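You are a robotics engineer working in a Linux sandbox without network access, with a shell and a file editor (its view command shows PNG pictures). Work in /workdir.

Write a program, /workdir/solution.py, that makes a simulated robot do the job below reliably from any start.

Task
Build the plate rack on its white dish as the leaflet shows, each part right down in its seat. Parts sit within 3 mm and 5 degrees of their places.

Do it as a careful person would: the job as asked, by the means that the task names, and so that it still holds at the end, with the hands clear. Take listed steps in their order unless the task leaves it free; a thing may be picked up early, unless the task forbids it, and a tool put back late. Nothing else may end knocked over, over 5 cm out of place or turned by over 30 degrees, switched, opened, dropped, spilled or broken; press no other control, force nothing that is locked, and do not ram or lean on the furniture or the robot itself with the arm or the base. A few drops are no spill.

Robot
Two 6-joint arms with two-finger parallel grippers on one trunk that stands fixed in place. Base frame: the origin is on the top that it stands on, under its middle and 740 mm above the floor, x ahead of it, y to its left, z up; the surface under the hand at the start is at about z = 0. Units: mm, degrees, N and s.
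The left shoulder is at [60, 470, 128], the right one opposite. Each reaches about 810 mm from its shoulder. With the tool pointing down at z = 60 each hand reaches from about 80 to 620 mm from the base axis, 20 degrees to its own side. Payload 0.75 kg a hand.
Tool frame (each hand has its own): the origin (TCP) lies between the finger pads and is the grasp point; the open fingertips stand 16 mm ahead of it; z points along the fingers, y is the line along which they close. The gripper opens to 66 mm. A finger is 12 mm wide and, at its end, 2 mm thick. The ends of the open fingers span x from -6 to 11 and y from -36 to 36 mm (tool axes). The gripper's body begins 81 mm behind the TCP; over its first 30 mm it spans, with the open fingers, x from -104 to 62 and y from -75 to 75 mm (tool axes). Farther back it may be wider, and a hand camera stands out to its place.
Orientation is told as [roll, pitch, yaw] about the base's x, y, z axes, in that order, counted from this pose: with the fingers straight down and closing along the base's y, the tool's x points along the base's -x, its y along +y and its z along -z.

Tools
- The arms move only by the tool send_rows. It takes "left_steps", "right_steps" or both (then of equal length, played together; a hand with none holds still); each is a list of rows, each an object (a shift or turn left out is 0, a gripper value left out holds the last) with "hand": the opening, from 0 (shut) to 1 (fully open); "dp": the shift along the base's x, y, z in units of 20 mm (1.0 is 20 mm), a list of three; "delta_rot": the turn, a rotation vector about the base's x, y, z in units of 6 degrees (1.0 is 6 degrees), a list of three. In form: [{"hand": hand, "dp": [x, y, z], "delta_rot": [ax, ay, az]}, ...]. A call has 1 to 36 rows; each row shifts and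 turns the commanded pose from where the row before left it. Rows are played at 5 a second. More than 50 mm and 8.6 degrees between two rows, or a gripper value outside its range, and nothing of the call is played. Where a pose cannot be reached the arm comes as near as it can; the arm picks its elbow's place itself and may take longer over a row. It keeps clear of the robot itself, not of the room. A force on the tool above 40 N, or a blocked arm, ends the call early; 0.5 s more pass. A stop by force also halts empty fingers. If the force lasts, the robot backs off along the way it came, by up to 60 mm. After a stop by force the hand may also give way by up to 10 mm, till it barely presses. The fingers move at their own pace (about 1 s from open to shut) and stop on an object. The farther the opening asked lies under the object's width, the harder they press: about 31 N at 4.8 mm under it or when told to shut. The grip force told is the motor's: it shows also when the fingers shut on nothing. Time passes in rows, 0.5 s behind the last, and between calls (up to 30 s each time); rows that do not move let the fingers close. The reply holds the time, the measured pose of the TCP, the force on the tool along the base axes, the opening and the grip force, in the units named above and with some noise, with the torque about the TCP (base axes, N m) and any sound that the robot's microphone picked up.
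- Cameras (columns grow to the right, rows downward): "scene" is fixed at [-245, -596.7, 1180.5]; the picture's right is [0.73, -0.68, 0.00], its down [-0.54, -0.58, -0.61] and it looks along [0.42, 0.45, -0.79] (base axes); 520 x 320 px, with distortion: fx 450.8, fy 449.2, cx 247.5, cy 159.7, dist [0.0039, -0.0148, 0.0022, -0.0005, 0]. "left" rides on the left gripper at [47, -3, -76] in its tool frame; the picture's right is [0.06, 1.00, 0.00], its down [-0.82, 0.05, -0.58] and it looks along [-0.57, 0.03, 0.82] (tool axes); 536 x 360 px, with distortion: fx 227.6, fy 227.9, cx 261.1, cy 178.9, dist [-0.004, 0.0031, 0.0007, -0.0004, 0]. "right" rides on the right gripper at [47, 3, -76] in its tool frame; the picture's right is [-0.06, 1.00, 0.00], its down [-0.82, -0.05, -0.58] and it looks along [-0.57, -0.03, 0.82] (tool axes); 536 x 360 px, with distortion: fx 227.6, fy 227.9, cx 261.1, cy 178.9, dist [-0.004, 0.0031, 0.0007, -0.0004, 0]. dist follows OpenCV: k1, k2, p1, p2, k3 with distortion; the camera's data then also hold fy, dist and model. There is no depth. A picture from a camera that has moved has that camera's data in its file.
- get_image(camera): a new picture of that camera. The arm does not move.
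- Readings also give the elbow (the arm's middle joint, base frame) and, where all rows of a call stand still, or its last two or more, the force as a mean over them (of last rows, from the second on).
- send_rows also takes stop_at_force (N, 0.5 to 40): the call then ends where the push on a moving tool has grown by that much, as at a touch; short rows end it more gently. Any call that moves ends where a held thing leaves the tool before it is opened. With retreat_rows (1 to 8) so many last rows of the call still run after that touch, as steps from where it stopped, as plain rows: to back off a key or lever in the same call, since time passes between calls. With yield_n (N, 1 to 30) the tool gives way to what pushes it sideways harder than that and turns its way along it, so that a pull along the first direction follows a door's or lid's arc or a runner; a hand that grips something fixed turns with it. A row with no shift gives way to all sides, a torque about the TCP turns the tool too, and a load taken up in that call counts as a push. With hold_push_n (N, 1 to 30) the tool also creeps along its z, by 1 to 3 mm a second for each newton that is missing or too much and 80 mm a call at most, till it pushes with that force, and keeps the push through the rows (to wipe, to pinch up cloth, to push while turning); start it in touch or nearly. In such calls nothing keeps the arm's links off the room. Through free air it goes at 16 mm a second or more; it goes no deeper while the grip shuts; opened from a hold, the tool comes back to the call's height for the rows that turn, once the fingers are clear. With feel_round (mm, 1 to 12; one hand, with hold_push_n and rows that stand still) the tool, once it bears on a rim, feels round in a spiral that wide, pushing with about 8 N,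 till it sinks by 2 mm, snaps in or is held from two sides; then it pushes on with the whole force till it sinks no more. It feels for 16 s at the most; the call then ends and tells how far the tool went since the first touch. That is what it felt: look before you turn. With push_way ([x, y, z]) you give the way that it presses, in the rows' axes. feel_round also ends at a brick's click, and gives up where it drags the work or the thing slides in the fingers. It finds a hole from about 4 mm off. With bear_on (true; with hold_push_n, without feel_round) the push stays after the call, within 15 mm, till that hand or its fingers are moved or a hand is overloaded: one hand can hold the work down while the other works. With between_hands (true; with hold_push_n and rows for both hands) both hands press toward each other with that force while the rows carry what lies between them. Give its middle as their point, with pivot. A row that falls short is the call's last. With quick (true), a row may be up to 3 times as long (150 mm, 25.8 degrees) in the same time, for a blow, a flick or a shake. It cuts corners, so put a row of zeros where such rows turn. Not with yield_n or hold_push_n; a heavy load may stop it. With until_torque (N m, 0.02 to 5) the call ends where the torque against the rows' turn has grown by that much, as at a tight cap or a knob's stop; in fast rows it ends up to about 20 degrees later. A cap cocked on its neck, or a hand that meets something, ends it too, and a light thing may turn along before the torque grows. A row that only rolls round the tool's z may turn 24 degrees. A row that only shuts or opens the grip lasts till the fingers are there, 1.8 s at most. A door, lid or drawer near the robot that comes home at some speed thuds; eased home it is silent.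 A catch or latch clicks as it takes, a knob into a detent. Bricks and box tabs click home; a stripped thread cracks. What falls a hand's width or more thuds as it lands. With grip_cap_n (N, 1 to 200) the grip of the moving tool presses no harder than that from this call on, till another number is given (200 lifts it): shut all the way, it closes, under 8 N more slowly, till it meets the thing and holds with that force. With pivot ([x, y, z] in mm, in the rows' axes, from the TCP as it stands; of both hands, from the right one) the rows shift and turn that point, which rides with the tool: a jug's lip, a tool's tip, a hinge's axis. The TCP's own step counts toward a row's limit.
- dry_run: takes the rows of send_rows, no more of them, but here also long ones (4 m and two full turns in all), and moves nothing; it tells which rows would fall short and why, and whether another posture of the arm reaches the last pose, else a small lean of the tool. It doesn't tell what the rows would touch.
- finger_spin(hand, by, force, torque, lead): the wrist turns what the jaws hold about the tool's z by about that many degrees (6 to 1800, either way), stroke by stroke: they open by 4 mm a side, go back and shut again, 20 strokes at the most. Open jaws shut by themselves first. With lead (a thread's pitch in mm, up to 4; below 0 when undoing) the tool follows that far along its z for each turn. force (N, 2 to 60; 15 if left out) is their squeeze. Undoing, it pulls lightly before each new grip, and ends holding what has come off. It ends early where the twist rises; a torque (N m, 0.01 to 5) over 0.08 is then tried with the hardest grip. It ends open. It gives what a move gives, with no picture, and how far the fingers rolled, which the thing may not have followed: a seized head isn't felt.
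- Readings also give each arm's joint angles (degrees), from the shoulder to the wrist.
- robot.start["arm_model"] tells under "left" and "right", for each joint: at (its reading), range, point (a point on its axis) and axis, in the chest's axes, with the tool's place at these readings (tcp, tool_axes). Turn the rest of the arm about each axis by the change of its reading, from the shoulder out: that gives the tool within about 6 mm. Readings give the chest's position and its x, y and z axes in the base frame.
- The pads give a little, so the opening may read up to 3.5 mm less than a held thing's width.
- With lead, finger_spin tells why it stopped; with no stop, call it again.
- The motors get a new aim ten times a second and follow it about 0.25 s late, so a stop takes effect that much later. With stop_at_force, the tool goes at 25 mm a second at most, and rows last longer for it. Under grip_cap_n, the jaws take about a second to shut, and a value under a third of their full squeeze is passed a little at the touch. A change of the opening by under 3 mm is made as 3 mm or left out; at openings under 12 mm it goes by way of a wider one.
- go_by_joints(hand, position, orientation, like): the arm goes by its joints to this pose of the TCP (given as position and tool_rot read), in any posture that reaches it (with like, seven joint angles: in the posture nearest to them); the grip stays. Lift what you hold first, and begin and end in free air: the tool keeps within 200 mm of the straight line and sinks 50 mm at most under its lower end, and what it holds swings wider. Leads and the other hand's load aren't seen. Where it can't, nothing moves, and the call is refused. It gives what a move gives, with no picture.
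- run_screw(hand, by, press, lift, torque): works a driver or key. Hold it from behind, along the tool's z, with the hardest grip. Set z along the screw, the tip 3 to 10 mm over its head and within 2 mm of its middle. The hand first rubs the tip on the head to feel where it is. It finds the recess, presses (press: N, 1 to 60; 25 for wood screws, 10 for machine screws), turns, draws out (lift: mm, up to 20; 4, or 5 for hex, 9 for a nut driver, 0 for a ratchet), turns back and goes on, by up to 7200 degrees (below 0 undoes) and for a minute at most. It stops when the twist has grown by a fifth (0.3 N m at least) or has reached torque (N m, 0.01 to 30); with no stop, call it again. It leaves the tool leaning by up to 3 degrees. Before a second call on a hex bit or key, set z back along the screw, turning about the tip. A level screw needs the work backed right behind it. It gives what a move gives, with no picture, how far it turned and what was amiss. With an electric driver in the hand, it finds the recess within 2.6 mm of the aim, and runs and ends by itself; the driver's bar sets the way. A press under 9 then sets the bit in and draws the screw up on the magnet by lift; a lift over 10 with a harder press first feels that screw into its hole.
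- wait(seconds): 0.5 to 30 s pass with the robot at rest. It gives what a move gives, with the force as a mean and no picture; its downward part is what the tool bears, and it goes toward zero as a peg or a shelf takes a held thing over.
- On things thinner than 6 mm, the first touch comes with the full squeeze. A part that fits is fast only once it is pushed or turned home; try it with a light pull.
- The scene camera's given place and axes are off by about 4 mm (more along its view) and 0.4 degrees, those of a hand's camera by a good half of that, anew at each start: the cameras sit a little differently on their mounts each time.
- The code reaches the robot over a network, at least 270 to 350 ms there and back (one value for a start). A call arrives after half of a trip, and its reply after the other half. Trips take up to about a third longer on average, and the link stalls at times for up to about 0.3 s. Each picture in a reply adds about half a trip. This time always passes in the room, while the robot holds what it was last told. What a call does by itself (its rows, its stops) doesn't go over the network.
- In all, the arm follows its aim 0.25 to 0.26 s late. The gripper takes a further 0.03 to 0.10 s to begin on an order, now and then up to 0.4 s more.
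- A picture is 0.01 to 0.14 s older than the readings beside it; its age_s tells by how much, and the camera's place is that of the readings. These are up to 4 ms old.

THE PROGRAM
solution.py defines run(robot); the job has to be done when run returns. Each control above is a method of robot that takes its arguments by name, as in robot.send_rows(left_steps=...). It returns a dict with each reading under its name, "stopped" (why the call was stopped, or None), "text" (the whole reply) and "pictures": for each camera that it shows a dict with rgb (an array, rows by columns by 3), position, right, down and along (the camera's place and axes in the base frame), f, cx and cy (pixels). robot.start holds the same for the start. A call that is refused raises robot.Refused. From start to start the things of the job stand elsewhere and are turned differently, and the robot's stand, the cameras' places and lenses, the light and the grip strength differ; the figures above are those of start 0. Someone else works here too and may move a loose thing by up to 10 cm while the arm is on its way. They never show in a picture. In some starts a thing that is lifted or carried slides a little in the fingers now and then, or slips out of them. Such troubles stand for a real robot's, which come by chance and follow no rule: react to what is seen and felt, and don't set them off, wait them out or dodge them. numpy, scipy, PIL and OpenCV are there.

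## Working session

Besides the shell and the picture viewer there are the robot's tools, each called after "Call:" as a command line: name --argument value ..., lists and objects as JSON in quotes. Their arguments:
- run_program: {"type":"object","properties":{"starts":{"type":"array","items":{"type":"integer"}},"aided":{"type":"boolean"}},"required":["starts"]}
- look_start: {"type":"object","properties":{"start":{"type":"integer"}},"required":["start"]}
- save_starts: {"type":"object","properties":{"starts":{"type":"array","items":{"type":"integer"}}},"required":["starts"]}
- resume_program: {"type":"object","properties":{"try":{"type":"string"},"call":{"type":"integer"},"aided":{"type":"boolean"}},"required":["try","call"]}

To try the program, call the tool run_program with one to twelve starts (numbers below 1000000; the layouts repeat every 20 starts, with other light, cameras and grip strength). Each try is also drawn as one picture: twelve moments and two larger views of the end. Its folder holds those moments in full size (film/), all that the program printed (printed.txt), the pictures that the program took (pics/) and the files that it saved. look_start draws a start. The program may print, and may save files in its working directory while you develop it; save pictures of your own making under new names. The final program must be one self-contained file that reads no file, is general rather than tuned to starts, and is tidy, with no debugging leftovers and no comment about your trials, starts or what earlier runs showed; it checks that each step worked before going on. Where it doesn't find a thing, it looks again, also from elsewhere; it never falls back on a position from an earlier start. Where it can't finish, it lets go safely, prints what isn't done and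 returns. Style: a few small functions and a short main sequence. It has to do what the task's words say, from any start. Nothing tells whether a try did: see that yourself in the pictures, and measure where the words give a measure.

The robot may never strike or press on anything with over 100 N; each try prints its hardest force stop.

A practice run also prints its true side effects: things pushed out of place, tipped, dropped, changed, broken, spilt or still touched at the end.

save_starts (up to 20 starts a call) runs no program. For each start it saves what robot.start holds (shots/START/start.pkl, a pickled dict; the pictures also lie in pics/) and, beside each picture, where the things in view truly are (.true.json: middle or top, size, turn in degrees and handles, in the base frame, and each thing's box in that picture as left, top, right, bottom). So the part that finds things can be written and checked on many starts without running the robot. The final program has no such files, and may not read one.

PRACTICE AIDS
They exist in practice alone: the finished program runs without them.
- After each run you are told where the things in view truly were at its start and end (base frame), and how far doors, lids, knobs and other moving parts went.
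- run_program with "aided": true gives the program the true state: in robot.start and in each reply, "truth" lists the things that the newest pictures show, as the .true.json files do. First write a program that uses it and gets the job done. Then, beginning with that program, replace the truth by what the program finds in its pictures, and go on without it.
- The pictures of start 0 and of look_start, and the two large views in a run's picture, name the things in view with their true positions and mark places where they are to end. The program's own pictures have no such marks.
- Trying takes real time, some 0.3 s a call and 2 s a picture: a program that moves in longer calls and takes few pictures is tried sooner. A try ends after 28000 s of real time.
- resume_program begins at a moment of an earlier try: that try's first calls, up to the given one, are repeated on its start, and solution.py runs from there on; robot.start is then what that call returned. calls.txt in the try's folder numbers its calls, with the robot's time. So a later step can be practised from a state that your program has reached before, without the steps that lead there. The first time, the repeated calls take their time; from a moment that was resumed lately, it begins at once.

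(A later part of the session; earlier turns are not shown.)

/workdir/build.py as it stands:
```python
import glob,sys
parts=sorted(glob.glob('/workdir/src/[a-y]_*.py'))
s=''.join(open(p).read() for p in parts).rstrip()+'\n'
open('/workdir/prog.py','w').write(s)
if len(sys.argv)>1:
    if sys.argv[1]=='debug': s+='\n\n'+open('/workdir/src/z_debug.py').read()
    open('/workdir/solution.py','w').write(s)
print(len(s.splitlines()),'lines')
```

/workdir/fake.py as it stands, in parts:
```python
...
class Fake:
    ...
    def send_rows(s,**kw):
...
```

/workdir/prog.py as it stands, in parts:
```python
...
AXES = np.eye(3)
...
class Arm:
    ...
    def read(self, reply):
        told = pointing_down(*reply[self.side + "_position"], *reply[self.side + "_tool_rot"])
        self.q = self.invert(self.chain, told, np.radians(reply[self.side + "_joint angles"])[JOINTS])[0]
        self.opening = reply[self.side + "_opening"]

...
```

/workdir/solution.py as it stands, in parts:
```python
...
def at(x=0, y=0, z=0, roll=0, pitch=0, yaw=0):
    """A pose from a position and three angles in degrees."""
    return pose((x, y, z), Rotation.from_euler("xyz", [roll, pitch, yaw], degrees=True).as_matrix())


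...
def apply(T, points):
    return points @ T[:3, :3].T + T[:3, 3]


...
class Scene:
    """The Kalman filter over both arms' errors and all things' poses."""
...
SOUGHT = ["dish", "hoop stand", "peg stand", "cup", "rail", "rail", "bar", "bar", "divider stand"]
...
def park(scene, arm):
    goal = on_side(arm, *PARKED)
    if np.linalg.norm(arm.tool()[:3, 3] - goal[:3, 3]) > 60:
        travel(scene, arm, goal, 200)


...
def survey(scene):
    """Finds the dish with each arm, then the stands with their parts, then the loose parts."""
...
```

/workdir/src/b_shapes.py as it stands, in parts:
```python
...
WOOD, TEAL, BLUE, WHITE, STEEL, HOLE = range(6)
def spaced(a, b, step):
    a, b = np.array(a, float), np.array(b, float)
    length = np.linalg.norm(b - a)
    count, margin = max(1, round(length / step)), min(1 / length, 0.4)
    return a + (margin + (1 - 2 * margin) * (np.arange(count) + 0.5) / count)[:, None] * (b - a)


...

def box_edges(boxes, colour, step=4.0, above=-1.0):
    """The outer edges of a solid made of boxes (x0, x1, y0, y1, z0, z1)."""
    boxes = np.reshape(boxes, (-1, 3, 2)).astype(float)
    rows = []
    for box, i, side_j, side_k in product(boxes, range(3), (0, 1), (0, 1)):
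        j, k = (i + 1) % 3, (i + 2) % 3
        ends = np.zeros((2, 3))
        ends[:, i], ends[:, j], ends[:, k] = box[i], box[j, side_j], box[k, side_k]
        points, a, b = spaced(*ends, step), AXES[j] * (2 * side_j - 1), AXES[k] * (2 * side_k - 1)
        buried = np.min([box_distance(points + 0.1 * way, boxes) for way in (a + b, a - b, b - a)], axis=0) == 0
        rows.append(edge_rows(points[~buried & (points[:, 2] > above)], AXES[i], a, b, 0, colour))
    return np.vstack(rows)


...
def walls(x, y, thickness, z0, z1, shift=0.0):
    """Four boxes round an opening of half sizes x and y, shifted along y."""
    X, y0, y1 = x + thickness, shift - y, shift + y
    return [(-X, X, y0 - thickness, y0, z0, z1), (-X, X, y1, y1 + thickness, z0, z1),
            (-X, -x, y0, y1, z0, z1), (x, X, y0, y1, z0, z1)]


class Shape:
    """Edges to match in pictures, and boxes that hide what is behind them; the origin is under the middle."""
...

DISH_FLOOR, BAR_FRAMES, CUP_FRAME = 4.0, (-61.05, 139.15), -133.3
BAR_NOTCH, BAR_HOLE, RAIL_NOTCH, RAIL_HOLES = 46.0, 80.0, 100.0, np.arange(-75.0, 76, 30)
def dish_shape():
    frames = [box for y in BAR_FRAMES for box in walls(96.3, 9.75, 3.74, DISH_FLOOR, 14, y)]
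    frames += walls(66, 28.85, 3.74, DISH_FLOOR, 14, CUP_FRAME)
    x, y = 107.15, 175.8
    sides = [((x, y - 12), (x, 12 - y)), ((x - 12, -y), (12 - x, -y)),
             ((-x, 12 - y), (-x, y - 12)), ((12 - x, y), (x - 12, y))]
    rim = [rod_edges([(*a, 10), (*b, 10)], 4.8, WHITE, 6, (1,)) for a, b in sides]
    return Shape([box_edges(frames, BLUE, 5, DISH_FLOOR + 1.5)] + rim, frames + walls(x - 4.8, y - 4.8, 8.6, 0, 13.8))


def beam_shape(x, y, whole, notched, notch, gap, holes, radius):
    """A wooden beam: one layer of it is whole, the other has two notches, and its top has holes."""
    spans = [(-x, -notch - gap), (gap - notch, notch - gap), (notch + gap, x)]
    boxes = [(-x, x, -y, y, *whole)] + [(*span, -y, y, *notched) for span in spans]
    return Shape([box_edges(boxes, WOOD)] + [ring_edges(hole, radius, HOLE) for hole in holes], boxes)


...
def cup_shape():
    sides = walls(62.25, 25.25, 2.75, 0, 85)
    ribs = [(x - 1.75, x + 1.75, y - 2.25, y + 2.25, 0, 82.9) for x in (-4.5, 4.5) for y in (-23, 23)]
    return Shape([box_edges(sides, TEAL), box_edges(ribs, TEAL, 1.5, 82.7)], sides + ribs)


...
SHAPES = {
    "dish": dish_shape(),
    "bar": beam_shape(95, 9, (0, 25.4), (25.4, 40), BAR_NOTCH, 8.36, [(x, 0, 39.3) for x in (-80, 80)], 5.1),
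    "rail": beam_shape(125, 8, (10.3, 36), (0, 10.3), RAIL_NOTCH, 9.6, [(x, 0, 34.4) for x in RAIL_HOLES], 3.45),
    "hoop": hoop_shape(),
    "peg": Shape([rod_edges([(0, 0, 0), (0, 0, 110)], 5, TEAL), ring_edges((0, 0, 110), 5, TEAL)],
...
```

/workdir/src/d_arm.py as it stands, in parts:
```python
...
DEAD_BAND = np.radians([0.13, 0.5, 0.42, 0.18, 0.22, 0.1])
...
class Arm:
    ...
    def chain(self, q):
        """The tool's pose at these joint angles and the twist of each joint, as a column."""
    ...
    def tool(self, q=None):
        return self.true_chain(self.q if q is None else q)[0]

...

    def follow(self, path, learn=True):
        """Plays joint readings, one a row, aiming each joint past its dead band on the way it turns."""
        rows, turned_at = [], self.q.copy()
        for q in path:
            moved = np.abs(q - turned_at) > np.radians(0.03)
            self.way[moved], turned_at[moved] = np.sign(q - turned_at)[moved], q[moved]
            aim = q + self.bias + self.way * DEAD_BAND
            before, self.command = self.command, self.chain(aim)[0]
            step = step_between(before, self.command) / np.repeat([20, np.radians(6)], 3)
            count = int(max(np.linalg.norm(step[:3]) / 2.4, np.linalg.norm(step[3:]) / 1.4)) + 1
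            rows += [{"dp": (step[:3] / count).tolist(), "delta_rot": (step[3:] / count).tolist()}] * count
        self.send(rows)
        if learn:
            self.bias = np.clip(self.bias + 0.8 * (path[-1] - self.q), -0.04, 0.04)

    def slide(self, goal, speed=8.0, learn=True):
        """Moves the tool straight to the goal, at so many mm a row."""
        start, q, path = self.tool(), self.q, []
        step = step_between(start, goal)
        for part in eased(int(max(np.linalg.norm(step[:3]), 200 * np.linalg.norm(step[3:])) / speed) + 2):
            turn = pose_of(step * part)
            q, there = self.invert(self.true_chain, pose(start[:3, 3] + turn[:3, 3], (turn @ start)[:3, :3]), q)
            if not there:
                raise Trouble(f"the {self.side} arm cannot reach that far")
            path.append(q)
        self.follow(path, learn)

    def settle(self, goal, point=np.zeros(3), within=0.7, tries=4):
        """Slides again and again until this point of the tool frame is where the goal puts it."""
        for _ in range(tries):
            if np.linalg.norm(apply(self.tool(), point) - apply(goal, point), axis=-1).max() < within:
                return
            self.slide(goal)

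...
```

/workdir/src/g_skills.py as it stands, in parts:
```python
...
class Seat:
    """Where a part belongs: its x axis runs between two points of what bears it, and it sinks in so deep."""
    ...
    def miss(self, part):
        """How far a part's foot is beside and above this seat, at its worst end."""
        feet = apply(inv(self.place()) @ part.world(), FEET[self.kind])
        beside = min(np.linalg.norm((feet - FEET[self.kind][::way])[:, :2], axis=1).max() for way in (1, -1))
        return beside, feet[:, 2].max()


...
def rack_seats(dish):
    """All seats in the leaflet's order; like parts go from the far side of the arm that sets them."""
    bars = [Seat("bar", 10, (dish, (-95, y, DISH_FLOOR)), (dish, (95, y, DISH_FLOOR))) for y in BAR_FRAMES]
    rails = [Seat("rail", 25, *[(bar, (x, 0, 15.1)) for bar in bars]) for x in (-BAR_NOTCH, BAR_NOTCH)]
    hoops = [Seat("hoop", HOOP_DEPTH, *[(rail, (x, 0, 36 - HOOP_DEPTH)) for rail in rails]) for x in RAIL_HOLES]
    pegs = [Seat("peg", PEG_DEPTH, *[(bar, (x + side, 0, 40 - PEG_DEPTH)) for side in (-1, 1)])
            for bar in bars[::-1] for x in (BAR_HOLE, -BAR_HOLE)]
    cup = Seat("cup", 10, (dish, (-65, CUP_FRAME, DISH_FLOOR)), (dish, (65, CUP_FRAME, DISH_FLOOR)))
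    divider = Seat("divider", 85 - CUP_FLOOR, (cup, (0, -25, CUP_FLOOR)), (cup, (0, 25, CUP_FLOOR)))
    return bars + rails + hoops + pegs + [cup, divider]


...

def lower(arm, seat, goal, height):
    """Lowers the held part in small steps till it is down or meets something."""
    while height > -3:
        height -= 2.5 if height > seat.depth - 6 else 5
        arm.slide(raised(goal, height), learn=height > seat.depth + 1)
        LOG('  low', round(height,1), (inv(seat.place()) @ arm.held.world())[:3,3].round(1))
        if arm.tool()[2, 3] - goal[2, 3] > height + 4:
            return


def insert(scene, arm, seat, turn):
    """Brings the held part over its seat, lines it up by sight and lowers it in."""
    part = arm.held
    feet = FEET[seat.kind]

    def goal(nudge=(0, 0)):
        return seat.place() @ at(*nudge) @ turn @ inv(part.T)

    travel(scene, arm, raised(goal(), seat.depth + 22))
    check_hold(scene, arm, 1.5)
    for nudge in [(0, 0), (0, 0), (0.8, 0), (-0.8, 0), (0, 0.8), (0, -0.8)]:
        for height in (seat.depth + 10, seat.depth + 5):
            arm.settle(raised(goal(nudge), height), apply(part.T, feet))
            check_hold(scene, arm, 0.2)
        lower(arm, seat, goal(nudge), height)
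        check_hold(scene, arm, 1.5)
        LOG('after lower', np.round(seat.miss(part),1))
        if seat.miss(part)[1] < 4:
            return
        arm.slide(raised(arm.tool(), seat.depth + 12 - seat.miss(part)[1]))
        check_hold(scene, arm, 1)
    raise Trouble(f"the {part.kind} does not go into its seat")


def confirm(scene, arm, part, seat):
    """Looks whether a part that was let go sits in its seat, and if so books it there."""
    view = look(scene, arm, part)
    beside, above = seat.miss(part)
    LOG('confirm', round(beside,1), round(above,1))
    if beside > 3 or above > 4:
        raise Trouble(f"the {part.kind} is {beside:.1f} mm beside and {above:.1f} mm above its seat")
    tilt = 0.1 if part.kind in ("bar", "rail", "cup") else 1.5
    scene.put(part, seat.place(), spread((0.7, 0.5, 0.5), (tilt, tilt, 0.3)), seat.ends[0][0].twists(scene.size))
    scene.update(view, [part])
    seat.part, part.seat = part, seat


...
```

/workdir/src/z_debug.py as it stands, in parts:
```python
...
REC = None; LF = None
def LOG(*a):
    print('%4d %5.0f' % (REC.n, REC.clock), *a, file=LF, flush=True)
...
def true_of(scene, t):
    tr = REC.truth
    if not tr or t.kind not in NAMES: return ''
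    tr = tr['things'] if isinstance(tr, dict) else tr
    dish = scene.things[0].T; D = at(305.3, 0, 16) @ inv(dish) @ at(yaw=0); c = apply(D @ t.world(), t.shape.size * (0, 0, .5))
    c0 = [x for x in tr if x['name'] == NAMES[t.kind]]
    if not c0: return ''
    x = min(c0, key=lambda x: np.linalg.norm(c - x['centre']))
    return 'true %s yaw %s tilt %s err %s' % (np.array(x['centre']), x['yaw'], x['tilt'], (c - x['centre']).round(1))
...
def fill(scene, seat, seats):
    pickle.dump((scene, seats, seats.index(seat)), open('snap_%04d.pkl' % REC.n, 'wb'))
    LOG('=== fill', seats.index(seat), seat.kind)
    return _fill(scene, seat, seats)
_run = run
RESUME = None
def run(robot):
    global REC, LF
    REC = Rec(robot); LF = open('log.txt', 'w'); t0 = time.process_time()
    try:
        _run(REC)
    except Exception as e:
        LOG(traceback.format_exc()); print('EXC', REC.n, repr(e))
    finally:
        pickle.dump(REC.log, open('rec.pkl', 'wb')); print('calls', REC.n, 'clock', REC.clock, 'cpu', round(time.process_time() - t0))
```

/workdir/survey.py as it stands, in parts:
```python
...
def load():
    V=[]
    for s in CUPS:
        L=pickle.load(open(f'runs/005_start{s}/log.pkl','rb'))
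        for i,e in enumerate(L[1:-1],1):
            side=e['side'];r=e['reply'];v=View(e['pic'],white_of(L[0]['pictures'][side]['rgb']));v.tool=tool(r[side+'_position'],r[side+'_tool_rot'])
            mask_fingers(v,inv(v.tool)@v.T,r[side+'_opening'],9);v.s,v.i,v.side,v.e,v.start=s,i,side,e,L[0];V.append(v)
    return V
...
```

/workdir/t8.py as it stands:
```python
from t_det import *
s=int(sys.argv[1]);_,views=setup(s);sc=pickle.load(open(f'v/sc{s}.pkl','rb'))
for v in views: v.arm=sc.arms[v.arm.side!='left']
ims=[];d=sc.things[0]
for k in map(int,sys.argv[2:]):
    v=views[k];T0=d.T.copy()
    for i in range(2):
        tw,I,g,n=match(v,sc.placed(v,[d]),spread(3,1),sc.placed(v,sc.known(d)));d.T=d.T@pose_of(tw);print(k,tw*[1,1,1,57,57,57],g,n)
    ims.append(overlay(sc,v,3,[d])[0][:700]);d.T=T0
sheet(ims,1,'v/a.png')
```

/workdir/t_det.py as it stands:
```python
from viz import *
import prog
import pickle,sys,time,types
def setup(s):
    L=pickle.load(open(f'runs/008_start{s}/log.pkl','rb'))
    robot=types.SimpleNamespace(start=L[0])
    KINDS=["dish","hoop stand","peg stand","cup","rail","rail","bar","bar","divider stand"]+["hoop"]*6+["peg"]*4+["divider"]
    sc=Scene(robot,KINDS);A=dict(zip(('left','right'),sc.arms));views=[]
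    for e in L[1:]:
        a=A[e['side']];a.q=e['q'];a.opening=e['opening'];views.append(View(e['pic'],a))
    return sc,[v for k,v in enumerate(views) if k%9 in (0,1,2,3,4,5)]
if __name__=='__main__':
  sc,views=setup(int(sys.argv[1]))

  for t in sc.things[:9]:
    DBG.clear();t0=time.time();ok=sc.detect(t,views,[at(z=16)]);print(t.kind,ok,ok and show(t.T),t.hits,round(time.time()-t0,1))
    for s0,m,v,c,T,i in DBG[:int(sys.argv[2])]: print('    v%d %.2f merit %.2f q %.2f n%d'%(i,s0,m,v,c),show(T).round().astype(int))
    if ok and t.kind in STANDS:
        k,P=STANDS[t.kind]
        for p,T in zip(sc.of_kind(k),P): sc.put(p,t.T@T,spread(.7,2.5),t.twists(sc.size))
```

View /workdir/v/a.png

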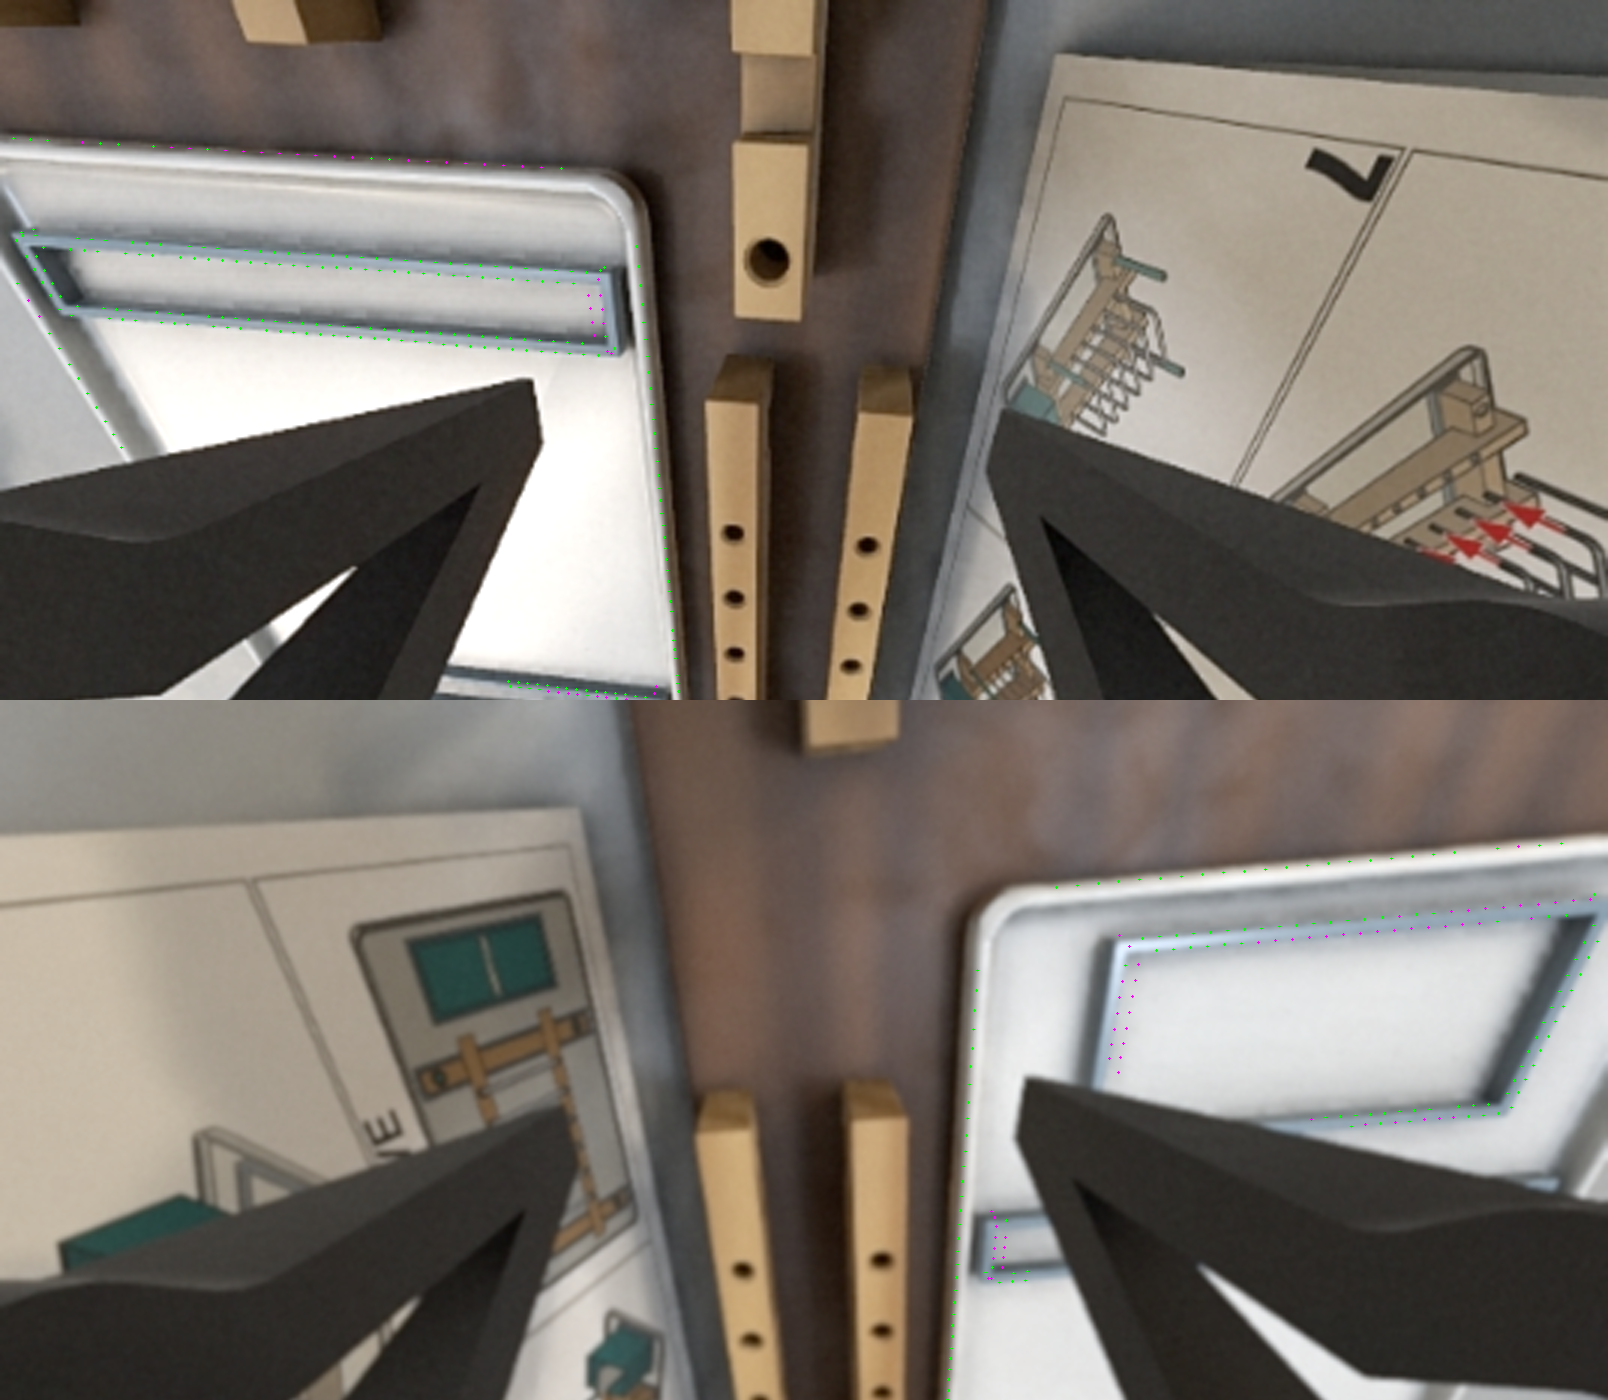

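```bash
cd /workdir && export OMP_NUM_THREADS=1 && python - <<'E'
p='src/b_shapes.py';s=open(p).read()
a=s.index('    x, y = 107.15');b=s.index('def beam_shape')
s=s[:a]+'''    return Shape([box_edges(frames, BLUE, (5, 1.7, 4), DISH_FLOOR + 1.5)], frames + walls(102.4, 171, 8.6, 0, 13.8))


'''+s[b:]
s=s.replace('''def box_edges(boxes, colour, step=4.0, above=-1.0):''','''def box_edges(boxes, colour, steps=(4, 3, 4), above=-1.0):''').replace("spaced(*ends, step), AXES[j]","spaced(*ends, steps[i]), AXES[j]").replace("box_edges(ribs, TEAL, 1.5, 82.7)","box_edges(ribs, TEAL, (1.5,) * 3, 82.7)")
s=s.replace("DISH_FLOOR, BAR_FRAMES, CUP_FRAME = 4.0,","DISH_FLOOR, BAR_FRAMES, CUP_FRAME = 6.0,")
open(p,'w').write(s)
E
rm v/lp*.pkl; python build.py; (python t5.py 7 0 10 > v/o1.txt 2>&1 & python t5.py 12 14 19 > v/o2.txt 2>&1; wait); cat v/o1.txt v/o2.txt; python t8.py 7 3 9
```

```text
1160 lines
start 7 75 lost [] cup -0.2,-0.9,-0.4 rail 0.5,-0.9,0.8 0.5,-1.1,0.3 bar 0.6,0.2,0.6 0.6,0.0,1.7 hoop -0.7,0.5,0.5(1.2) peg 0.1,-1.4,0.1(0.2) divider -0.5,-1.0,0.2
start 0 83 lost [] cup -0.5,-1.1,0.5 rail 0.4,-1.0,1.1 0.7,-1.0,0.8 bar 0.9,0.6,1.5 0.1,0.3,0.6 hoop -0.8,0.8,0.2(1.3) peg 0.3,-1.5,-0.0(0.1) divider -0.4,-1.5,0.1
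start 10 76 lost [] cup -0.6,-0.9,-1.4 rail 0.5,-1.1,0.6 0.6,-1.0,0.9 bar 0.4,0.6,0.6 1.0,0.3,0.2 hoop -0.7,0.4,0.3(1.2) peg 0.3,-1.5,0.1(0.2) divider -0.7,-1.3,0.2
start 12 69 lost [] cup -0.3,-1.2,-0.4 rail 0.4,-1.0,1.4 0.7,-0.4,1.7 bar 0.6,0.3,1.4 1.0,0.6,1.9 hoop -0.5,0.3,0.3(1.5) peg 0.5,-1.2,0.0(0.2) divider -0.2,-1.3,0.3
start 14 72 lost ['bar'] cup -0.7,-1.2,-0.1 rail 0.7,-0.6,1.0 0.7,-0.6,1.0 bar 0.5,0.4,1.2 hoop -0.7,0.9,0.3(1.6) peg 0.4,-1.3,-0.0(0.2) divider -0.2,-1.2,0.3
start 19 80 lost [] cup -1.3,-1.2,-0.4 rail 0.5,-0.9,0.8 0.8,-0.9,0.8 bar 0.8,0.0,0.7 1.3,-0.2,0.3 hoop -0.3,0.4,0.4(1.1) peg 0.2,-1.5,-0.0(0.3) divider -1.0,-1.3,0.2
3 [-1.06  0.19 -2.02  0.05  0.09 -0.07] [0.53] [369]
3 [-0.02 -0.02 -0.02 -0.01  0.01  0.  ] [0.52] [369]
9 [-0.22  0.45 -0.73 -0.    0.03 -0.01] [0.44] [306]
9 [-0.02  0.01 -0.01  0.    0.01  0.  ] [0.45] [306]
```

```bash
cd /workdir && export OMP_NUM_THREADS=1 && python - <<'E'
p='src/b_shapes.py';s=open(p).read()
s=s.replace("6.0, (-61.05, 139.15), -133.3","6.0, (-61.0, 139.0), -133.2")
open(p,'w').write(s)
p='src/d_arm.py';s=open(p).read()
s=s.replace('''    def follow(self, path, learn=True):
        """Plays joint readings, one a row, aiming each joint past its dead band on the way it turns."""
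        rows, turned_at = [], self.q.copy()
        for q in path:
            moved = np.abs(q - turned_at) > np.radians(0.03)
            self.way[moved], turned_at[moved] = np.sign(q - turned_at)[moved], q[moved]
            aim = q + self.bias + self.way * DEAD_BAND
''','''    def press(self, force, feel=None):
        """Lets the robot creep down until it pushes with this force, feeling round for a hole if asked to."""
        options = {"feel_round": feel} if feel else {}
        reply = self.robot.send_rows(**{self.side + "_steps": [{}] * 10}, hold_push_n=force, push_way=[0, 0, -1],
                                     **options)
        self.read(reply)
        LOG('press', reply['stopped'], [l for l in reply['text'].splitlines() if not l.startswith(('left_','right_','chest','truth','left j','right j'))], reply[self.side+'_ft_force'])
        self.command, self.bias, self.way = self.chain(self.q)[0], np.zeros(6), np.zeros(6)

    def follow(self, path, learn=True):
        """Plays joint readings, one a row, aiming each joint past its dead band on the way it turns."""
        rows = []
        for before, q in zip([self.q] + path, path):
            self.way = np.clip(self.way + np.clip((q - before) / np.radians(0.04), -0.6, 0.6), -1, 1)
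            aim = q + self.bias + self.way * DEAD_BAND
''')
s=s.replace("/ speed) + 2):","/ speed) + 5):").replace("self.bias + 0.8 * (path[-1] - self.q)","self.bias + 0.6 * (path[-1] - self.q)")
s=s.replace('''            if np.linalg.norm(apply(self.tool(), point) - apply(goal, point), axis=-1).max() < within:
                return
''','''            miss = (apply(self.tool(), point) - apply(goal, point)) * (1, 1, 0.3)
            LOG('  settle', (apply(self.tool(), point) - apply(goal, point)).ravel())
            if np.linalg.norm(miss, axis=-1).max() < within:
                return
''').replace("within=0.7","within=1.0")
open(p,'w').write(s)
p='src/g_skills.py';s=open(p).read()
a=s.index('def lower');b=s.index('def insert')
s=s[:a]+s[b:]
s=s.replace('''        lower(arm, seat, goal(nudge), height)
''','''        arm.press(10, 3)
''').replace("for height in (seat.depth + 10, seat.depth + 5):","for height in (seat.depth + 12, seat.depth + 5):")
s=s.replace('Seat("bar", 10,','Seat("bar", 8,').replace('Seat("cup", 10,','Seat("cup", 8,')
s=s.replace("[(0, 0), (0, 0), (0.8, 0), (-0.8, 0), (0, 0.8), (0, -0.8)]","[(0, 0), (0, 0), (0.8, 0), (-0.8, 0)]")
s=s.replace("if seat.miss(part)[1] < 4:","if seat.miss(part)[1] < 5:").replace("beside > 3 or above > 4","beside > 4 or above > 6")
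open(p,'w').write(s)
p='src/z_debug.py';s=open(p).read()
s=s.replace('''        _run(REC)
''','''        if RESUME:
            scene, seats, k = pickle.load(open(RESUME, 'rb')); REC.n = int(RESUME[-8:-4])
            for a in scene.arms: a.robot = REC; a.read(robot.start)
            for t in scene.things: t.shape = SHAPES[t.kind]
            build(scene, seats)
        else: _run(REC)
''').replace("D = at(305.3, 0, 16)","D = at(305.5, 0, 16)")
open(p,'w').write(s)
p='src/g_skills.py';s=open(p).read()
s=s[:s.index('def run(robot)')]+'''def build(scene, seats):
    for seat in seats:
        if not seat.part:
            fill(scene, seat, seats)
    for arm in scene.arms:
        park(scene, arm)


def run(robot):
    scene = Scene(robot, SOUGHT + ["hoop"] * 6 + ["peg"] * 4 + ["divider"])
    survey(scene)
    build(scene, rack_seats(scene.things[0]))
'''
open(p,'w').write(s)
s=open('build.py').read()
s=s.replace("    open('/workdir/solution.py'","    if len(sys.argv)>2: s=s.replace('RESUME = None','RESUME = %r'%('/workdir/runs/%s/snap_%04d.pkl'%(sys.argv[2],int(sys.argv[3]))))\n    open('/workdir/solution.py'")
open('build.py','w').write(s)
E
python build.py debug
```

```text
1251 lines
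```

Call:
run_program --starts '[3,7]' --aided true

```text
start 3: the program ran to its end; ended at 175 s after 58 calls; force stops 0; side effects: none; picture: runs/013_start3/film.png
truly, at the start (base frame, mm): cross bar middle [421.0, 314.0, 36.0], turned -90.0 degrees; cross bar middle [476.0, 314.0, 36.0], turned -90.0 degrees; long rail middle [446.0, -1.0, 34.0], turned -90.0 degrees; long rail middle [492.0, -1.0, 34.0], turned -90.0 degrees; plate hoop middle [291.0, 404.0, 69.0], turned -90.0 degrees; plate hoop middle [291.0, 368.0, 69.0], turned -90.0 degrees; plate hoop middle [291.0, 332.0, 69.0], turned -90.0 degrees; plate hoop middle [291.0, 296.0, 69.0], turned -90.0 degrees; plate hoop middle [291.0, 260.0, 69.0], turned -90.0 degrees; plate hoop middle [291.0, 224.0, 69.0], turned -90.0 degrees; glass peg middle [451.0, -239.0, 75.0], turned -90.0 degrees; glass peg middle [451.0, -287.0, 75.0], turned -90.0 degrees; glass peg middle [451.0, -335.0, 75.0], turned -90.0 degrees; glass peg middle [451.0, -383.0, 75.0], turned -90.0 degrees; cutlery cup middle [259.0, -250.0, 59.0], turned 112.0 degrees; cup divider middle [299.0, -366.0, 66.0], turned -90.0 degrees
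truly, at the end (base frame, mm): cross bar middle [421.0, 314.0, 36.0], turned -90.0 degrees; cross bar middle [307.0, -48.0, 40.0], turned 0.0 degrees; long rail middle [446.0, -1.0, 34.0], turned -90.0 degrees; long rail middle [492.0, -1.0, 34.0], turned -90.0 degrees; plate hoop middle [291.0, 260.0, 69.0], turned -90.0 degrees; plate hoop middle [291.0, 224.0, 69.0], turned -90.0 degrees; glass peg middle [451.0, -239.0, 75.0], turned -90.0 degrees; glass peg middle [451.0, -287.0, 75.0], turned -90.0 degrees; glass peg middle [451.0, -335.0, 75.0], turned -90.0 degrees; glass peg middle [451.0, -383.0, 75.0], turned -90.0 degrees; cutlery cup middle [259.0, -250.0, 59.0], turned 112.0 degrees; cup divider middle [299.0, -366.0, 66.0], turned -90.0 degrees; rack dish middle [306.0, -1.0, 24.0], turned -90.0 degrees; rack parts board middle [346.0, -1.0, 24.0], turned -90.0 degrees; leaflet middle [625.0, -1.0, 133.0], turned -90.0 degrees; coupling nut middle [251.0, -694.0, 31.0], turned -90.0 degrees
EXC 58 Trouble('the bar is not seen where it should be')
calls 58 clock 174.6 cpu 94

start 7: the program ran to its end; ended at 193 s after 71 calls; force stops 0; side effects: pr bearer0 is still touched; picture: runs/013_start7/film.png
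truly, at the start (base frame, mm): cross bar middle [421.0, 314.0, 36.0], turned -90.0 degrees; cross bar middle [457.0, 246.0, 36.0], turned 90.0 degrees; long rail middle [446.0, -1.0, 34.0], turned -90.0 degrees; long rail middle [492.0, -1.0, 34.0], turned -90.0 degrees; plate hoop middle [291.0, 404.0, 69.0], turned -90.0 degrees; plate hoop middle [291.0, 368.0, 69.0], turned -90.0 degrees; plate hoop middle [291.0, 332.0, 69.0], turned -90.0 degrees; plate hoop middle [291.0, 296.0, 69.0], turned -90.0 degrees; plate hoop middle [291.0, 260.0, 69.0], turned -90.0 degrees; plate hoop middle [291.0, 224.0, 69.0], turned -90.0 degrees; glass peg middle [451.0, -239.0, 75.0], turned -90.0 degrees; glass peg middle [451.0, -287.0, 75.0], turned -90.0 degrees; glass peg middle [451.0, -335.0, 75.0], turned -90.0 degrees; glass peg middle [451.0, -383.0, 75.0], turned -90.0 degrees; cutlery cup middle [372.0, -320.0, 59.0], turned 3.0 degrees; cup divider middle [299.0, -366.0, 66.0], turned -90.0 degrees
truly, at the end (base frame, mm): cross bar middle [412.0, 311.0, 25.0], turned -79.0 degrees; cross bar middle [306.0, -61.0, 42.0], turned 0.0 degrees; long rail middle [446.0, -1.0, 34.0], turned -90.0 degrees; long rail middle [492.0, -1.0, 34.0], turned -90.0 degrees; plate hoop middle [291.0, 404.0, 69.0], turned -90.0 degrees; plate hoop middle [291.0, 368.0, 69.0], turned -90.0 degrees; plate hoop middle [291.0, 332.0, 69.0], turned -90.0 degrees; plate hoop middle [291.0, 296.0, 69.0], turned -90.0 degrees; plate hoop middle [291.0, 260.0, 69.0], turned -90.0 degrees; plate hoop middle [291.0, 224.0, 69.0], turned -90.0 degrees; glass peg middle [451.0, -239.0, 75.0], turned -90.0 degrees; glass peg middle [451.0, -287.0, 75.0], turned -90.0 degrees; glass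 peg middle [451.0, -335.0, 75.0], turned -90.0 degrees; glass peg middle [451.0, -383.0, 75.0], turned -90.0 degrees; cutlery cup middle [372.0, -320.0, 59.0], turned 3.0 degrees; cup divider middle [299.0, -366.0, 66.0], turned -90.0 degrees
EXC 71 Trouble('the bar is not seen where it should be')
calls 71 clock 192.0 cpu 91
```

```bash
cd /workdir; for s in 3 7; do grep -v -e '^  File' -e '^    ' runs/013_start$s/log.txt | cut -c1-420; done
```

```text
  26    64 === fill 0 bar
  26    64 > pick
  29   105 look l [ 469.6  316.5   96.1 -179.3   10.    89.5] op 66.0 dis:183/0.38 hoo:68/0.38 rai:54/0.49 rai:58/0.47 bar:136/0.49 bar:122/0.48
  29   105      bar  [474.2 312.2  15.9  -0.6  -0.2  89.4] dish: [172.5 314.6   0.1  -0.6  -0.2  89.8] true [476. 314.  36.] yaw -90.0 tilt 0 err [1.8 0.5 0. ]
  30   108   settle [-3.   0.6 16.5]
  31   110   settle [-3.   0.8 -2. ]
  32   112   settle [-1.4 -0.4 -2.5]
  33   114   settle [ 0.6 -0.6 -1.4]
  34   114 look l [473.8 315.4  78.4 179.4  10.   89.2] op 34.0 hoo:41/0.40 rai:49/0.44 rai:60/0.46 bar:63/0.54 bar:122/0.50
  34   114      bar  [474.3 312.3  15.5  -0.5  -0.2  89.4] dish: [172.4 314.6  -0.3  -0.5  -0.2  89.8] true [476. 314.  36.] yaw -90.0 tilt 0 err [ 1.7  0.5 -0.3]
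  34   114   settle [-0.2  3.2 28.9]
  35   117   settle [-0.9  1.1  1.1]
  36   119   settle [-0.8 -0.7  0.9]
  37   119 look l [472.7 310.5  51.3 179.6  10.1  89.5] op 34.0 rai:50/0.41 bar:53/0.51 bar:106/0.49
  37   119      bar  [474.4 312.1  15.3  -0.2   0.   89.3] dish: [172.5 314.3  -0.5  -0.3   0.   89.7] true [476. 314.  36.] yaw -90.0 tilt 0 err [ 1.9  0.3 -0.5]
  37   119   settle [-1.5 -1.7  2. ]
  38   121   settle [ 0.3 -1.1  0.2]
  41   126 look l [ 475.   311.1   89.8 -179.2    9.3   89.6] op 17.4 hoo:80/0.49 rai:41/0.43 bar:75/0.59 bar:89/0.40
  41   126      bar held [   7.2    0.2   34.2 -180.    -9.8 -180. ] dish: [172.7 314.8  39.1  -0.7   0.4 -90.2] true [476. 315.  77.] yaw -90.0 tilt 1 err [ 2.5 -0.3 -1.9]
  41   126 > insert
  44   137 look l [ 300.6  -64.8   79.4 -179.5   11.1  179.2] op 17.4 dis:108/0.44 bar:88/0.41
  44   137      bar held [  7.3   0.1  34.4 180.   -9.4 179.9] dish: [  0.3 -63.7  28.5  -0.5  -1.7  -0.4] true [305. -64.  66.] yaw -1.0 tilt 1 err [ 0.3  0.5 -1.6]
  44   137   settle [ 0.4 -2.  -0.3  0.3 -3.3  5.2]
  45   139   settle [-0.2 -1.3  0.9 -0.2 -2.3  3.7]
  46   141   settle [ 1.1 -1.4  4.   1.1 -1.9  5.1]
  47   143   settle [ 0.7  0.8 -5.5  0.7  1.6 -5.3]
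  49   145 look l [ 301.5  -62.9   78.6 -179.8    9.3  179.8] op 17.4 dis:105/0.46 bar:87/0.38
  49   145      bar held [  7.2   0.1  34.4 180.   -9.4 179.9] dish: [  0.2 -61.6  27.7  -0.2   0.1   0.3] true [306. -62.  65.] yaw 0.0 tilt 1 err [-0.2  0.5 -1.3]
  49   145   settle [ 0.3 -1.1  8.8  0.3 -0.2  8.5]
  50   147   settle [-0.  -0.3 -1.3 -0.  -0.5 -2. ]
  51   147 look l [301.3 -62.7  68.7 179.9   9.2 179.4] op 17.4 dis:91/0.41 bar:87/0.40
  51   147      bar held [   7.3    0.1   34.4 -180.    -9.5  179.9] dish: [ -0.1 -61.2  17.7   0.1   0.2  -0.1] true [305. -62.  55.] yaw 0.0 tilt 1 err [ 0.5  0.8 -1.3]
  52   166 press None ['clock: 166.3', 'the left tool went since the first touch: [1.4, 0.6, -0.7]'] [-10.0, 7.5, 9.6]
  53   166 look l [ 303.2  -62.5   55.  -178.6    9.4  178.8] op 17.4 dis:86/0.34 bar:87/0.43
  53   166      bar held [   7.4    0.1   33.5 -179.5   -8.9  179. ] dish: [  1.7 -61.8   4.9  -1.1  -0.4  -0. ] true [307. -61.  42.] yaw 0.0 tilt 0 err [ 0.  -0.4 -1.1]
  53   166 after lower [ 1.9 -0.4]
  53   166 > let_go
  57   175 > confirm
  58   175 look l [ 345.1  -42.3   78.9 -179.7   10.  -178. ] op 66.0 dis:173/0.41 rai:93/0.61 rai:98/0.46 bar?:87/0.04
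  58   175      bar  [301.9 -63.4  20.2  -1.3  -0.4  -0.5] dish: [  2.2 -62.    4.4  -1.3  -0.5  -0.1] true [307. -48.  40.] yaw 0.0 tilt 72 err [  0.6 -13.6   0.4]
  58   175 TROUBLE in confirm the bar is not seen where it should be
  58   175 Traceback (most recent call last):
<run_path>.Trouble: the bar is not seen where it should be

  26    65 === fill 0 bar
  26    65 > pick
  29   107 look l [ 449.8  210.5   97.1 -179.2   11.8  -91.6] op 66.1 hoo:101/0.43 bar:233/0.54 bar:137/0.58
  29   107      bar  [456.6 241.3  15.5   0.1  -0.  -90.2] dish: [153.6 246.7  -0.4   0.1  -0.  -90. ] true [457. 246.  36.] yaw 90.0 tilt 0 err [ 2.1  0.7 -0.4]
  30   109   settle [-4.2 -4.8 18.2]
  31   111   settle [-1.6 -0.8 -2.1]
  32   113   settle [-2.  -0.3 -5.1]
  33   115   settle [-0.2 -0.5 -1.5]
  34   115 look l [ 455.5  214.    77.3 -179.8   10.3  -90.1] op 26.0 hoo:68/0.46 bar:129/0.51 bar:134/0.55
  34   115      bar  [456.8 241.7  15.    0.   -0.  -90.2] dish: [153.7 246.8  -0.8   0.   -0.  -90. ] true [457. 246.  36.] yaw 90.0 tilt 0 err [ 2.2  0.8 -0.8]
  34   115   settle [-1.2 -7.7 28.2]
  35   118   settle [-0.9 -1.2  2.9]
  36   120   settle [1.7 0.4 1.1]
  37   122   settle [ 0.6  0.9 -0.1]
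  38   122 look l [ 456.7  220.7   48.8 -179.8   10.   -90.1] op 26.0 bar:111/0.51 bar:98/0.58
  38   122      bar  [456.8 241.7  14.9  -0.    0.  -90.2] dish: [153.8 246.9  -0.9   0.   -0.  -90. ] true [457. 246.  36.] yaw 90.0 tilt 0 err [ 2.3  0.9 -0.9]
  38   122   settle [-0.  -1.1 -0.1]
  41   128 look l [456.3 220.4  86.2 179.3  10.3 -90.7] op 17.6 hoo:105/0.51 bar:111/0.52 bar:86/0.56
  41   128      bar held [ -14.9   -1.2   37.  -179.8  -10.   179.8] dish: [153.5 246.9  36.6   0.8  -0.3  89.9] true [457. 246.  74.] yaw 90.0 tilt 1 err [ 2.3  0.8 -1.4]
  41   128 > insert
  43   134 look l [ 282.6  -63.5   87.4 -178.5   10.1  179.7] op 17.6 dis:89/0.53 bar:86/0.48
  43   134      bar held [ -14.6   -1.2   36.7 -179.7  -10.   179.8] dish: [  0.9 -60.9  38.1  -1.2  -0.1  -0.1] true [306. -61.  74.] yaw 0.0 tilt 1 err [0.4 0.5 0.1]
  43   134   settle [ 0.9  0.2 12.   0.9 -0.1 12.2]
  44   137   settle [ 1.4 -1.7  5.4  1.4 -0.5  5.5]
  45   139   settle [ 0.9 -0.4 -0.2  0.9  0.  -0.6]
  46   141   settle [ 0.4  0.6 -1.8  0.4 -0.  -1.8]
  47   141 look l [ 282.4  -63.9   73.5 -179.7   10.1  179.5] op 17.6 dis:74/0.51 bar:86/0.48
  47   141      bar held [ -14.6   -1.2   36.7 -179.7  -10.1  179.8] dish: [  0.6 -60.7  24.1  -0.   -0.   -0.2] true [305. -61.  60.] yaw 0.0 tilt 0 err [1.1 0.3 0.1]
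  47   141   settle [0.6 0.6 5.1 0.6 0.  5.1]
  48   143   settle [-0.8  1.7 -0.4 -0.8  1.2 -0.6]
  49   145   settle [-0.4  0.3 -2.2 -0.4 -0.3 -2.4]
  50   145 look l [ 281.4  -64.2   66.1 -179.9   10.   179.5] op 17.6 dis:69/0.48 rai:43/0.72 bar:86/0.49
  50   145      bar held [ -14.7   -1.2   36.8 -179.7  -10.   179.8] dish: [ -0.4 -60.9  16.6   0.2  -0.   -0.2] true [304. -61.  53.] yaw 0.0 tilt 0 err [ 1.1  0.1 -0.4]
  51   145 !! stopped in row 10 (left hand): it sank and bears again, or is held from two sides; the commanded pose is now the measured one []
  51   153 press stopped in row 10 (left hand): it sank and bears again, or is held from two sides; the commanded pose is now the measured one ['clock: 152.8', 'the left tool went since the first touch: [0.6, 2.2, -8.5]', 'stopped in row 10 (left hand): it sank and bears again, or is held from two sides; the commanded pose is now the measured one'] [0.3, -3.0, 5.6]
  52   153 look l [ 282.5  -63.8   54.4 -178.2   10.5 -179.5] op 17.6 dis:50/0.53 rai:43/0.73 bar:84/0.50
  52   153      bar held [ -14.7   -1.3   36.3 -179.4  -10.6 -179.6] dish: [  1.1 -61.3   5.5  -1.2   0.    0. ] true [306. -61.  42.] yaw 0.0 tilt 0 err [ 0.6  0.1 -0.5]
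  52   153 after lower [ 1.1 -0.5]
  52   153 > let_go
  56   161 > confirm
  57   161 look l [ 272.7  -63.6   92.3 -178.8   10.3 -179.8] op 65.5 dis:233/0.39 rai:107/0.66 rai:141/0.59 bar:137/0.51
  57   161      bar  [302.4 -66.3  21.8  -0.2   0.3  -0.3] dish: [ -0.3 -61.5   6.   -0.2   0.3  -0. ] true [306. -61.  42.] yaw 0.0 tilt 0 err [-0.7 -0.4 -0. ]
  57   161 confirm 0.5 0.4
  57   161 === fill 1 bar
  57   161 > pick
  60   173 look l [ 421.   316.8  110.1 -178.2   10.1   89.9] op 65.5 dis:163/0.36 hoo:107/0.53 cup:59/0.42 rai:92/0.51 rai:65/0.58 bar:116/0.62 bar:97/0.60
  60   173      bar  [421.6 308.5  14.9  -0.1   0.4 -90.5] dish: [117.  313.4  -0.9  -0.1   0.4 -90.3] true [421. 314.  36.] yaw -90.0 tilt 0 err [ 1.5 -0.8 -0.9]
  61   175   settle [-3.5  4.4 30.5]
  62   178   settle [-1.5 -0.4  2.5]
  63   179   settle [-4.   0.4  1.7]
  64   181   settle [-5.8  1.1  0.3]
  66   183 look l [ 417.7  314.7   77.3 -178.     9.2   89.6] op 33.6 dis:96/0.36 hoo:73/0.53 rai:53/0.49 rai:62/0.58 bar:122/0.55 bar:56/0.58
  66   183      bar  [421.6 308.6  14.8  -0.2   0.1 -90.5] dish: [117.  313.2  -1.   -0.1   0.1 -90.3] true [421. 314.  36.] yaw -90.0 tilt 0 err [ 1.5 -0.8 -1. ]
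  66   183   settle [-4.1  6.1 28.5]
  67   186   settle [-6.8  1.6  1.7]
  68   188   settle [-4.3  0.7  1. ]
  69   190   settle [-5.7  1.   1. ]
  71   192 look l [ 417.   309.3   48.8 -177.9    9.8   89.9] op 34.4 dis:88/0.41 rai:49/0.52 rai:52/0.57 bar?:101/0.03 bar:55/0.31
  71   192      bar  [421.6 308.7  14.6  -0.2   0.2 -90.5] dish: [116.8 313.2  -1.1  -0.2   0.2 -90.2] true [412. 311.  25.] yaw -79.0 tilt 90 err [10.4  2.1  9.9]
  71   192 TROUBLE in pick the bar is not seen where it should be
  71   192 Traceback (most recent call last):
<run_path>.Trouble: the bar is not seen where it should be
```

```bash
cd /workdir && cat > rc.py <<'E'
import pickle,sys,numpy as np
np.set_printoptions(suppress=True,linewidth=200,precision=1)
R=pickle.load(open(f'runs/{sys.argv[1]}/rec.pkl','rb'));off=int(sys.argv[4]) if len(sys.argv)>4 else 0
for n,(name,kw,o) in enumerate(R,1+off):
    if int(sys.argv[2])<=n<=int(sys.argv[3]) and name!='get_image':
        s='left' if 'left_steps' in kw or kw.get('hand')=='left' else 'right';rows=kw.get(s+'_steps',[])
        print(n,name[:4],s[0],len(rows),'dp',sum(np.array(r.get('dp',[0,0,0]))*20. for r in rows),'dr',sum(np.array(r.get('delta_rot',[0,0,0]))*6. for r in rows),{k:v for k,v in kw.items() if 'steps' not in k} or '',[round(r['hand']*66) for r in rows if 'hand' in r][:1] or '','->',o[s+'_position'],o[s+'_tool_rot'],'F',o[s+'_ft_force'],o[s+'_opening'],o['clock'],o['stopped'] or '')
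E
python rc.py 013_start3 49 58; python rc.py 013_start7 48 70; sed -n 50,58p runs/013_start3/calls.txt | cut -c1-250
```

```text
50 send l 6 dp [ -0.9   1.1 -12.1] dr [ 0.6 -0.2 -0.2]   -> [304.4, -62.0, 70.8] [-0.9, -7.6, 0.2] F [2.1, -6.3, -1.0] 17.4 147.3 
52 send l 10 dp [0. 0. 0.] dr [0. 0. 0.] {'hold_push_n': 10, 'push_way': [0, 0, -1], 'feel_round': 3}  -> [306.1, -60.9, 57.3] [-2.5, -7.8, -0.2] F [-10.0, 7.5, 9.6] 17.4 166.3 
54 send l 5 dp [-0.1 -0.2  0.5] dr [ 0. -0. -0.]   -> [306.3, -61.1, 57.3] [-2.7, -7.9, -0.2] F [-8.0, 4.6, 12.4] 17.5 168.7 
55 send l 2 dp [0. 0. 0.] dr [0. 0. 0.]  [34] -> [328.6, -51.6, 49.4] [-2.1, -8.2, 1.4] F [-2.3, 1.2, 0.4] 34.6 170.1 
56 send l 10 dp [13.4  8.3 42.8] dr [-0.3 -0.5  1.2]   -> [346.3, -39.1, 72.9] [-0.8, -8.0, 3.3] F [0.3, -0.7, -1.8] 34.6 173.0 
57 send l 2 dp [0. 0. 0.] dr [0. 0. 0.]  [66] -> [347.7, -41.0, 80.8] [-1.4, -8.5, 3.0] F [3.3, -4.9, 0.8] 66.0 174.6 
48 send l 5 dp [ -0.8   1.  -10.4] dr [0.3 0.1 0.1]   -> [281.1, -70.2, 69.9] [0.5, -15.4, -0.7] F [0.0, -1.0, 0.1] 17.6 143.4 
49 send l 5 dp [ 1.7 -2.1  5.5] dr [-1.1  0.1  0.3]   -> [281.4, -71.5, 68.1] [0.3, -15.4, -0.7] F [-0.4, 0.5, -1.0] 17.6 145.2 
51 send l 10 dp [0. 0. 0.] dr [0. 0. 0.] {'hold_push_n': 10, 'push_way': [0, 0, -1], 'feel_round': 3}  -> [282.0, -71.0, 56.4] [-1.5, -15.8, 0.1] F [0.3, -3.0, 5.6] 17.6 152.8 stopped in row 10 (left hand): it sank and bears again, or is held from two sides; the commanded pose is now the measured one
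53 send l 5 dp [ 0.2 -0.1  0. ] dr [-0.1 -0.   0. ]   -> [282.1, -71.4, 56.5] [-1.7, -15.8, 0.1] F [1.1, -2.7, 3.0] 17.6 155.4 
54 send l 2 dp [0. 0. 0.] dr [0. 0. 0.]  [34] -> [282.0, -71.2, 56.4] [-1.6, -15.8, 0.1] F [-0.8, 1.8, -1.0] 33.6 156.8 
55 send l 10 dp [-9.9  0.1 51.2] dr [-0.8 -0.1  0.4]   -> [273.5, -70.3, 92.7] [-0.9, -15.6, 0.4] F [0.8, -1.3, 0.1] 33.6 159.7 
56 send l 2 dp [0. 0. 0.] dr [0. 0. 0.]  [66] -> [273.3, -70.7, 94.1] [-1.0, -15.6, 0.4] F [1.3, -4.8, -0.2] 65.5 161.3 
58 send l 36 dp [147.  392.7   2. ] dr [ 10.    9.6 -90.7]   -> [418.8, 320.6, 114.8] [0.9, -5.6, -90.9] F [2.0, -0.7, 0.9] 65.5 171.4 
59 send l 2 dp [ -0.3  -0.  -14.4] dr [ 0.2  0.6 -0.1]   -> [418.7, 320.4, 108.3] [1.5, -5.9, -91.4] F [-0.7, -0.8, 1.4] 65.5 172.6 
61 send l 2 dp [0. 0. 0.] dr [0. 0. 0.]  [34] -> [418.1, 320.4, 106.8] [1.4, -5.9, -91.4] F [0.5, -1.0, 0.9] 33.6 175.1 
62 send l 8 dp [  0.6  -5.5 -27.2] dr [ 0.3 -0.9 -1. ]   -> [420.3, 314.9, 79.4] [2.1, -5.5, -92.2] F [1.1, -0.4, 1.3] 33.6 177.5 
63 send l 5 dp [-1.2  1.   5.2] dr [-0.2 -0.6  0. ]   -> [417.8, 315.8, 78.5] [1.6, -5.3, -92.4] F [1.1, -1.3, 0.6] 33.6 179.4 
64 send l 5 dp [-1.2  1.3 -1.1] dr [0.1 0.2 0.4]   -> [416.1, 316.5, 77.1] [1.2, -5.1, -92.0] F [0.9, 0.4, 0.1] 33.6 181.3 
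65 send l 5 dp [-0.5  0.9 -0.3] dr [-0.1  0.1 -0.1]   -> [415.4, 317.2, 75.8] [1.3, -5.1, -92.2] F [2.8, -1.7, -1.1] 33.6 183.2 
67 send l 8 dp [ -2.6  -7.2 -35. ] dr [-0.2  1.  -0.5]   -> [414.8, 311.4, 49.1] [1.6, -5.7, -92.7] F [-0.8, 0.5, 6.4] 33.3 186.4 
68 send l 5 dp [ 6.1 -1.3  2.7] dr [ 0.  -0.8  0.1]   -> [417.2, 310.5, 48.4] [1.5, -5.7, -92.6] F [-2.6, 1.0, 3.4] 33.9 188.3 
69 send l 5 dp [-5.2  2.2 -0.3] dr [ 0.2  0.3 -0. ]   -> [415.9, 310.8, 48.5] [1.5, -5.5, -92.5] F [2.4, -1.0, 4.5] 33.9 190.1 
70 send l 5 dp [-0.8  1.4 -4.9] dr [-0.   0.8  0.2]   -> [415.0, 311.4, 47.9] [1.2, -5.8, -92.3] F [-0.8, 0.5, 13.2] 34.4 192.0 
50 147.3 s send_rows
51 147.6 s get_image
52 166.3 s send_rows
53 166.7 s get_image
54 168.7 s send_rows
55 170.1 s send_rows
56 173.0 s send_rows
57 174.6 s send_rows
58 174.9 s get_image
```

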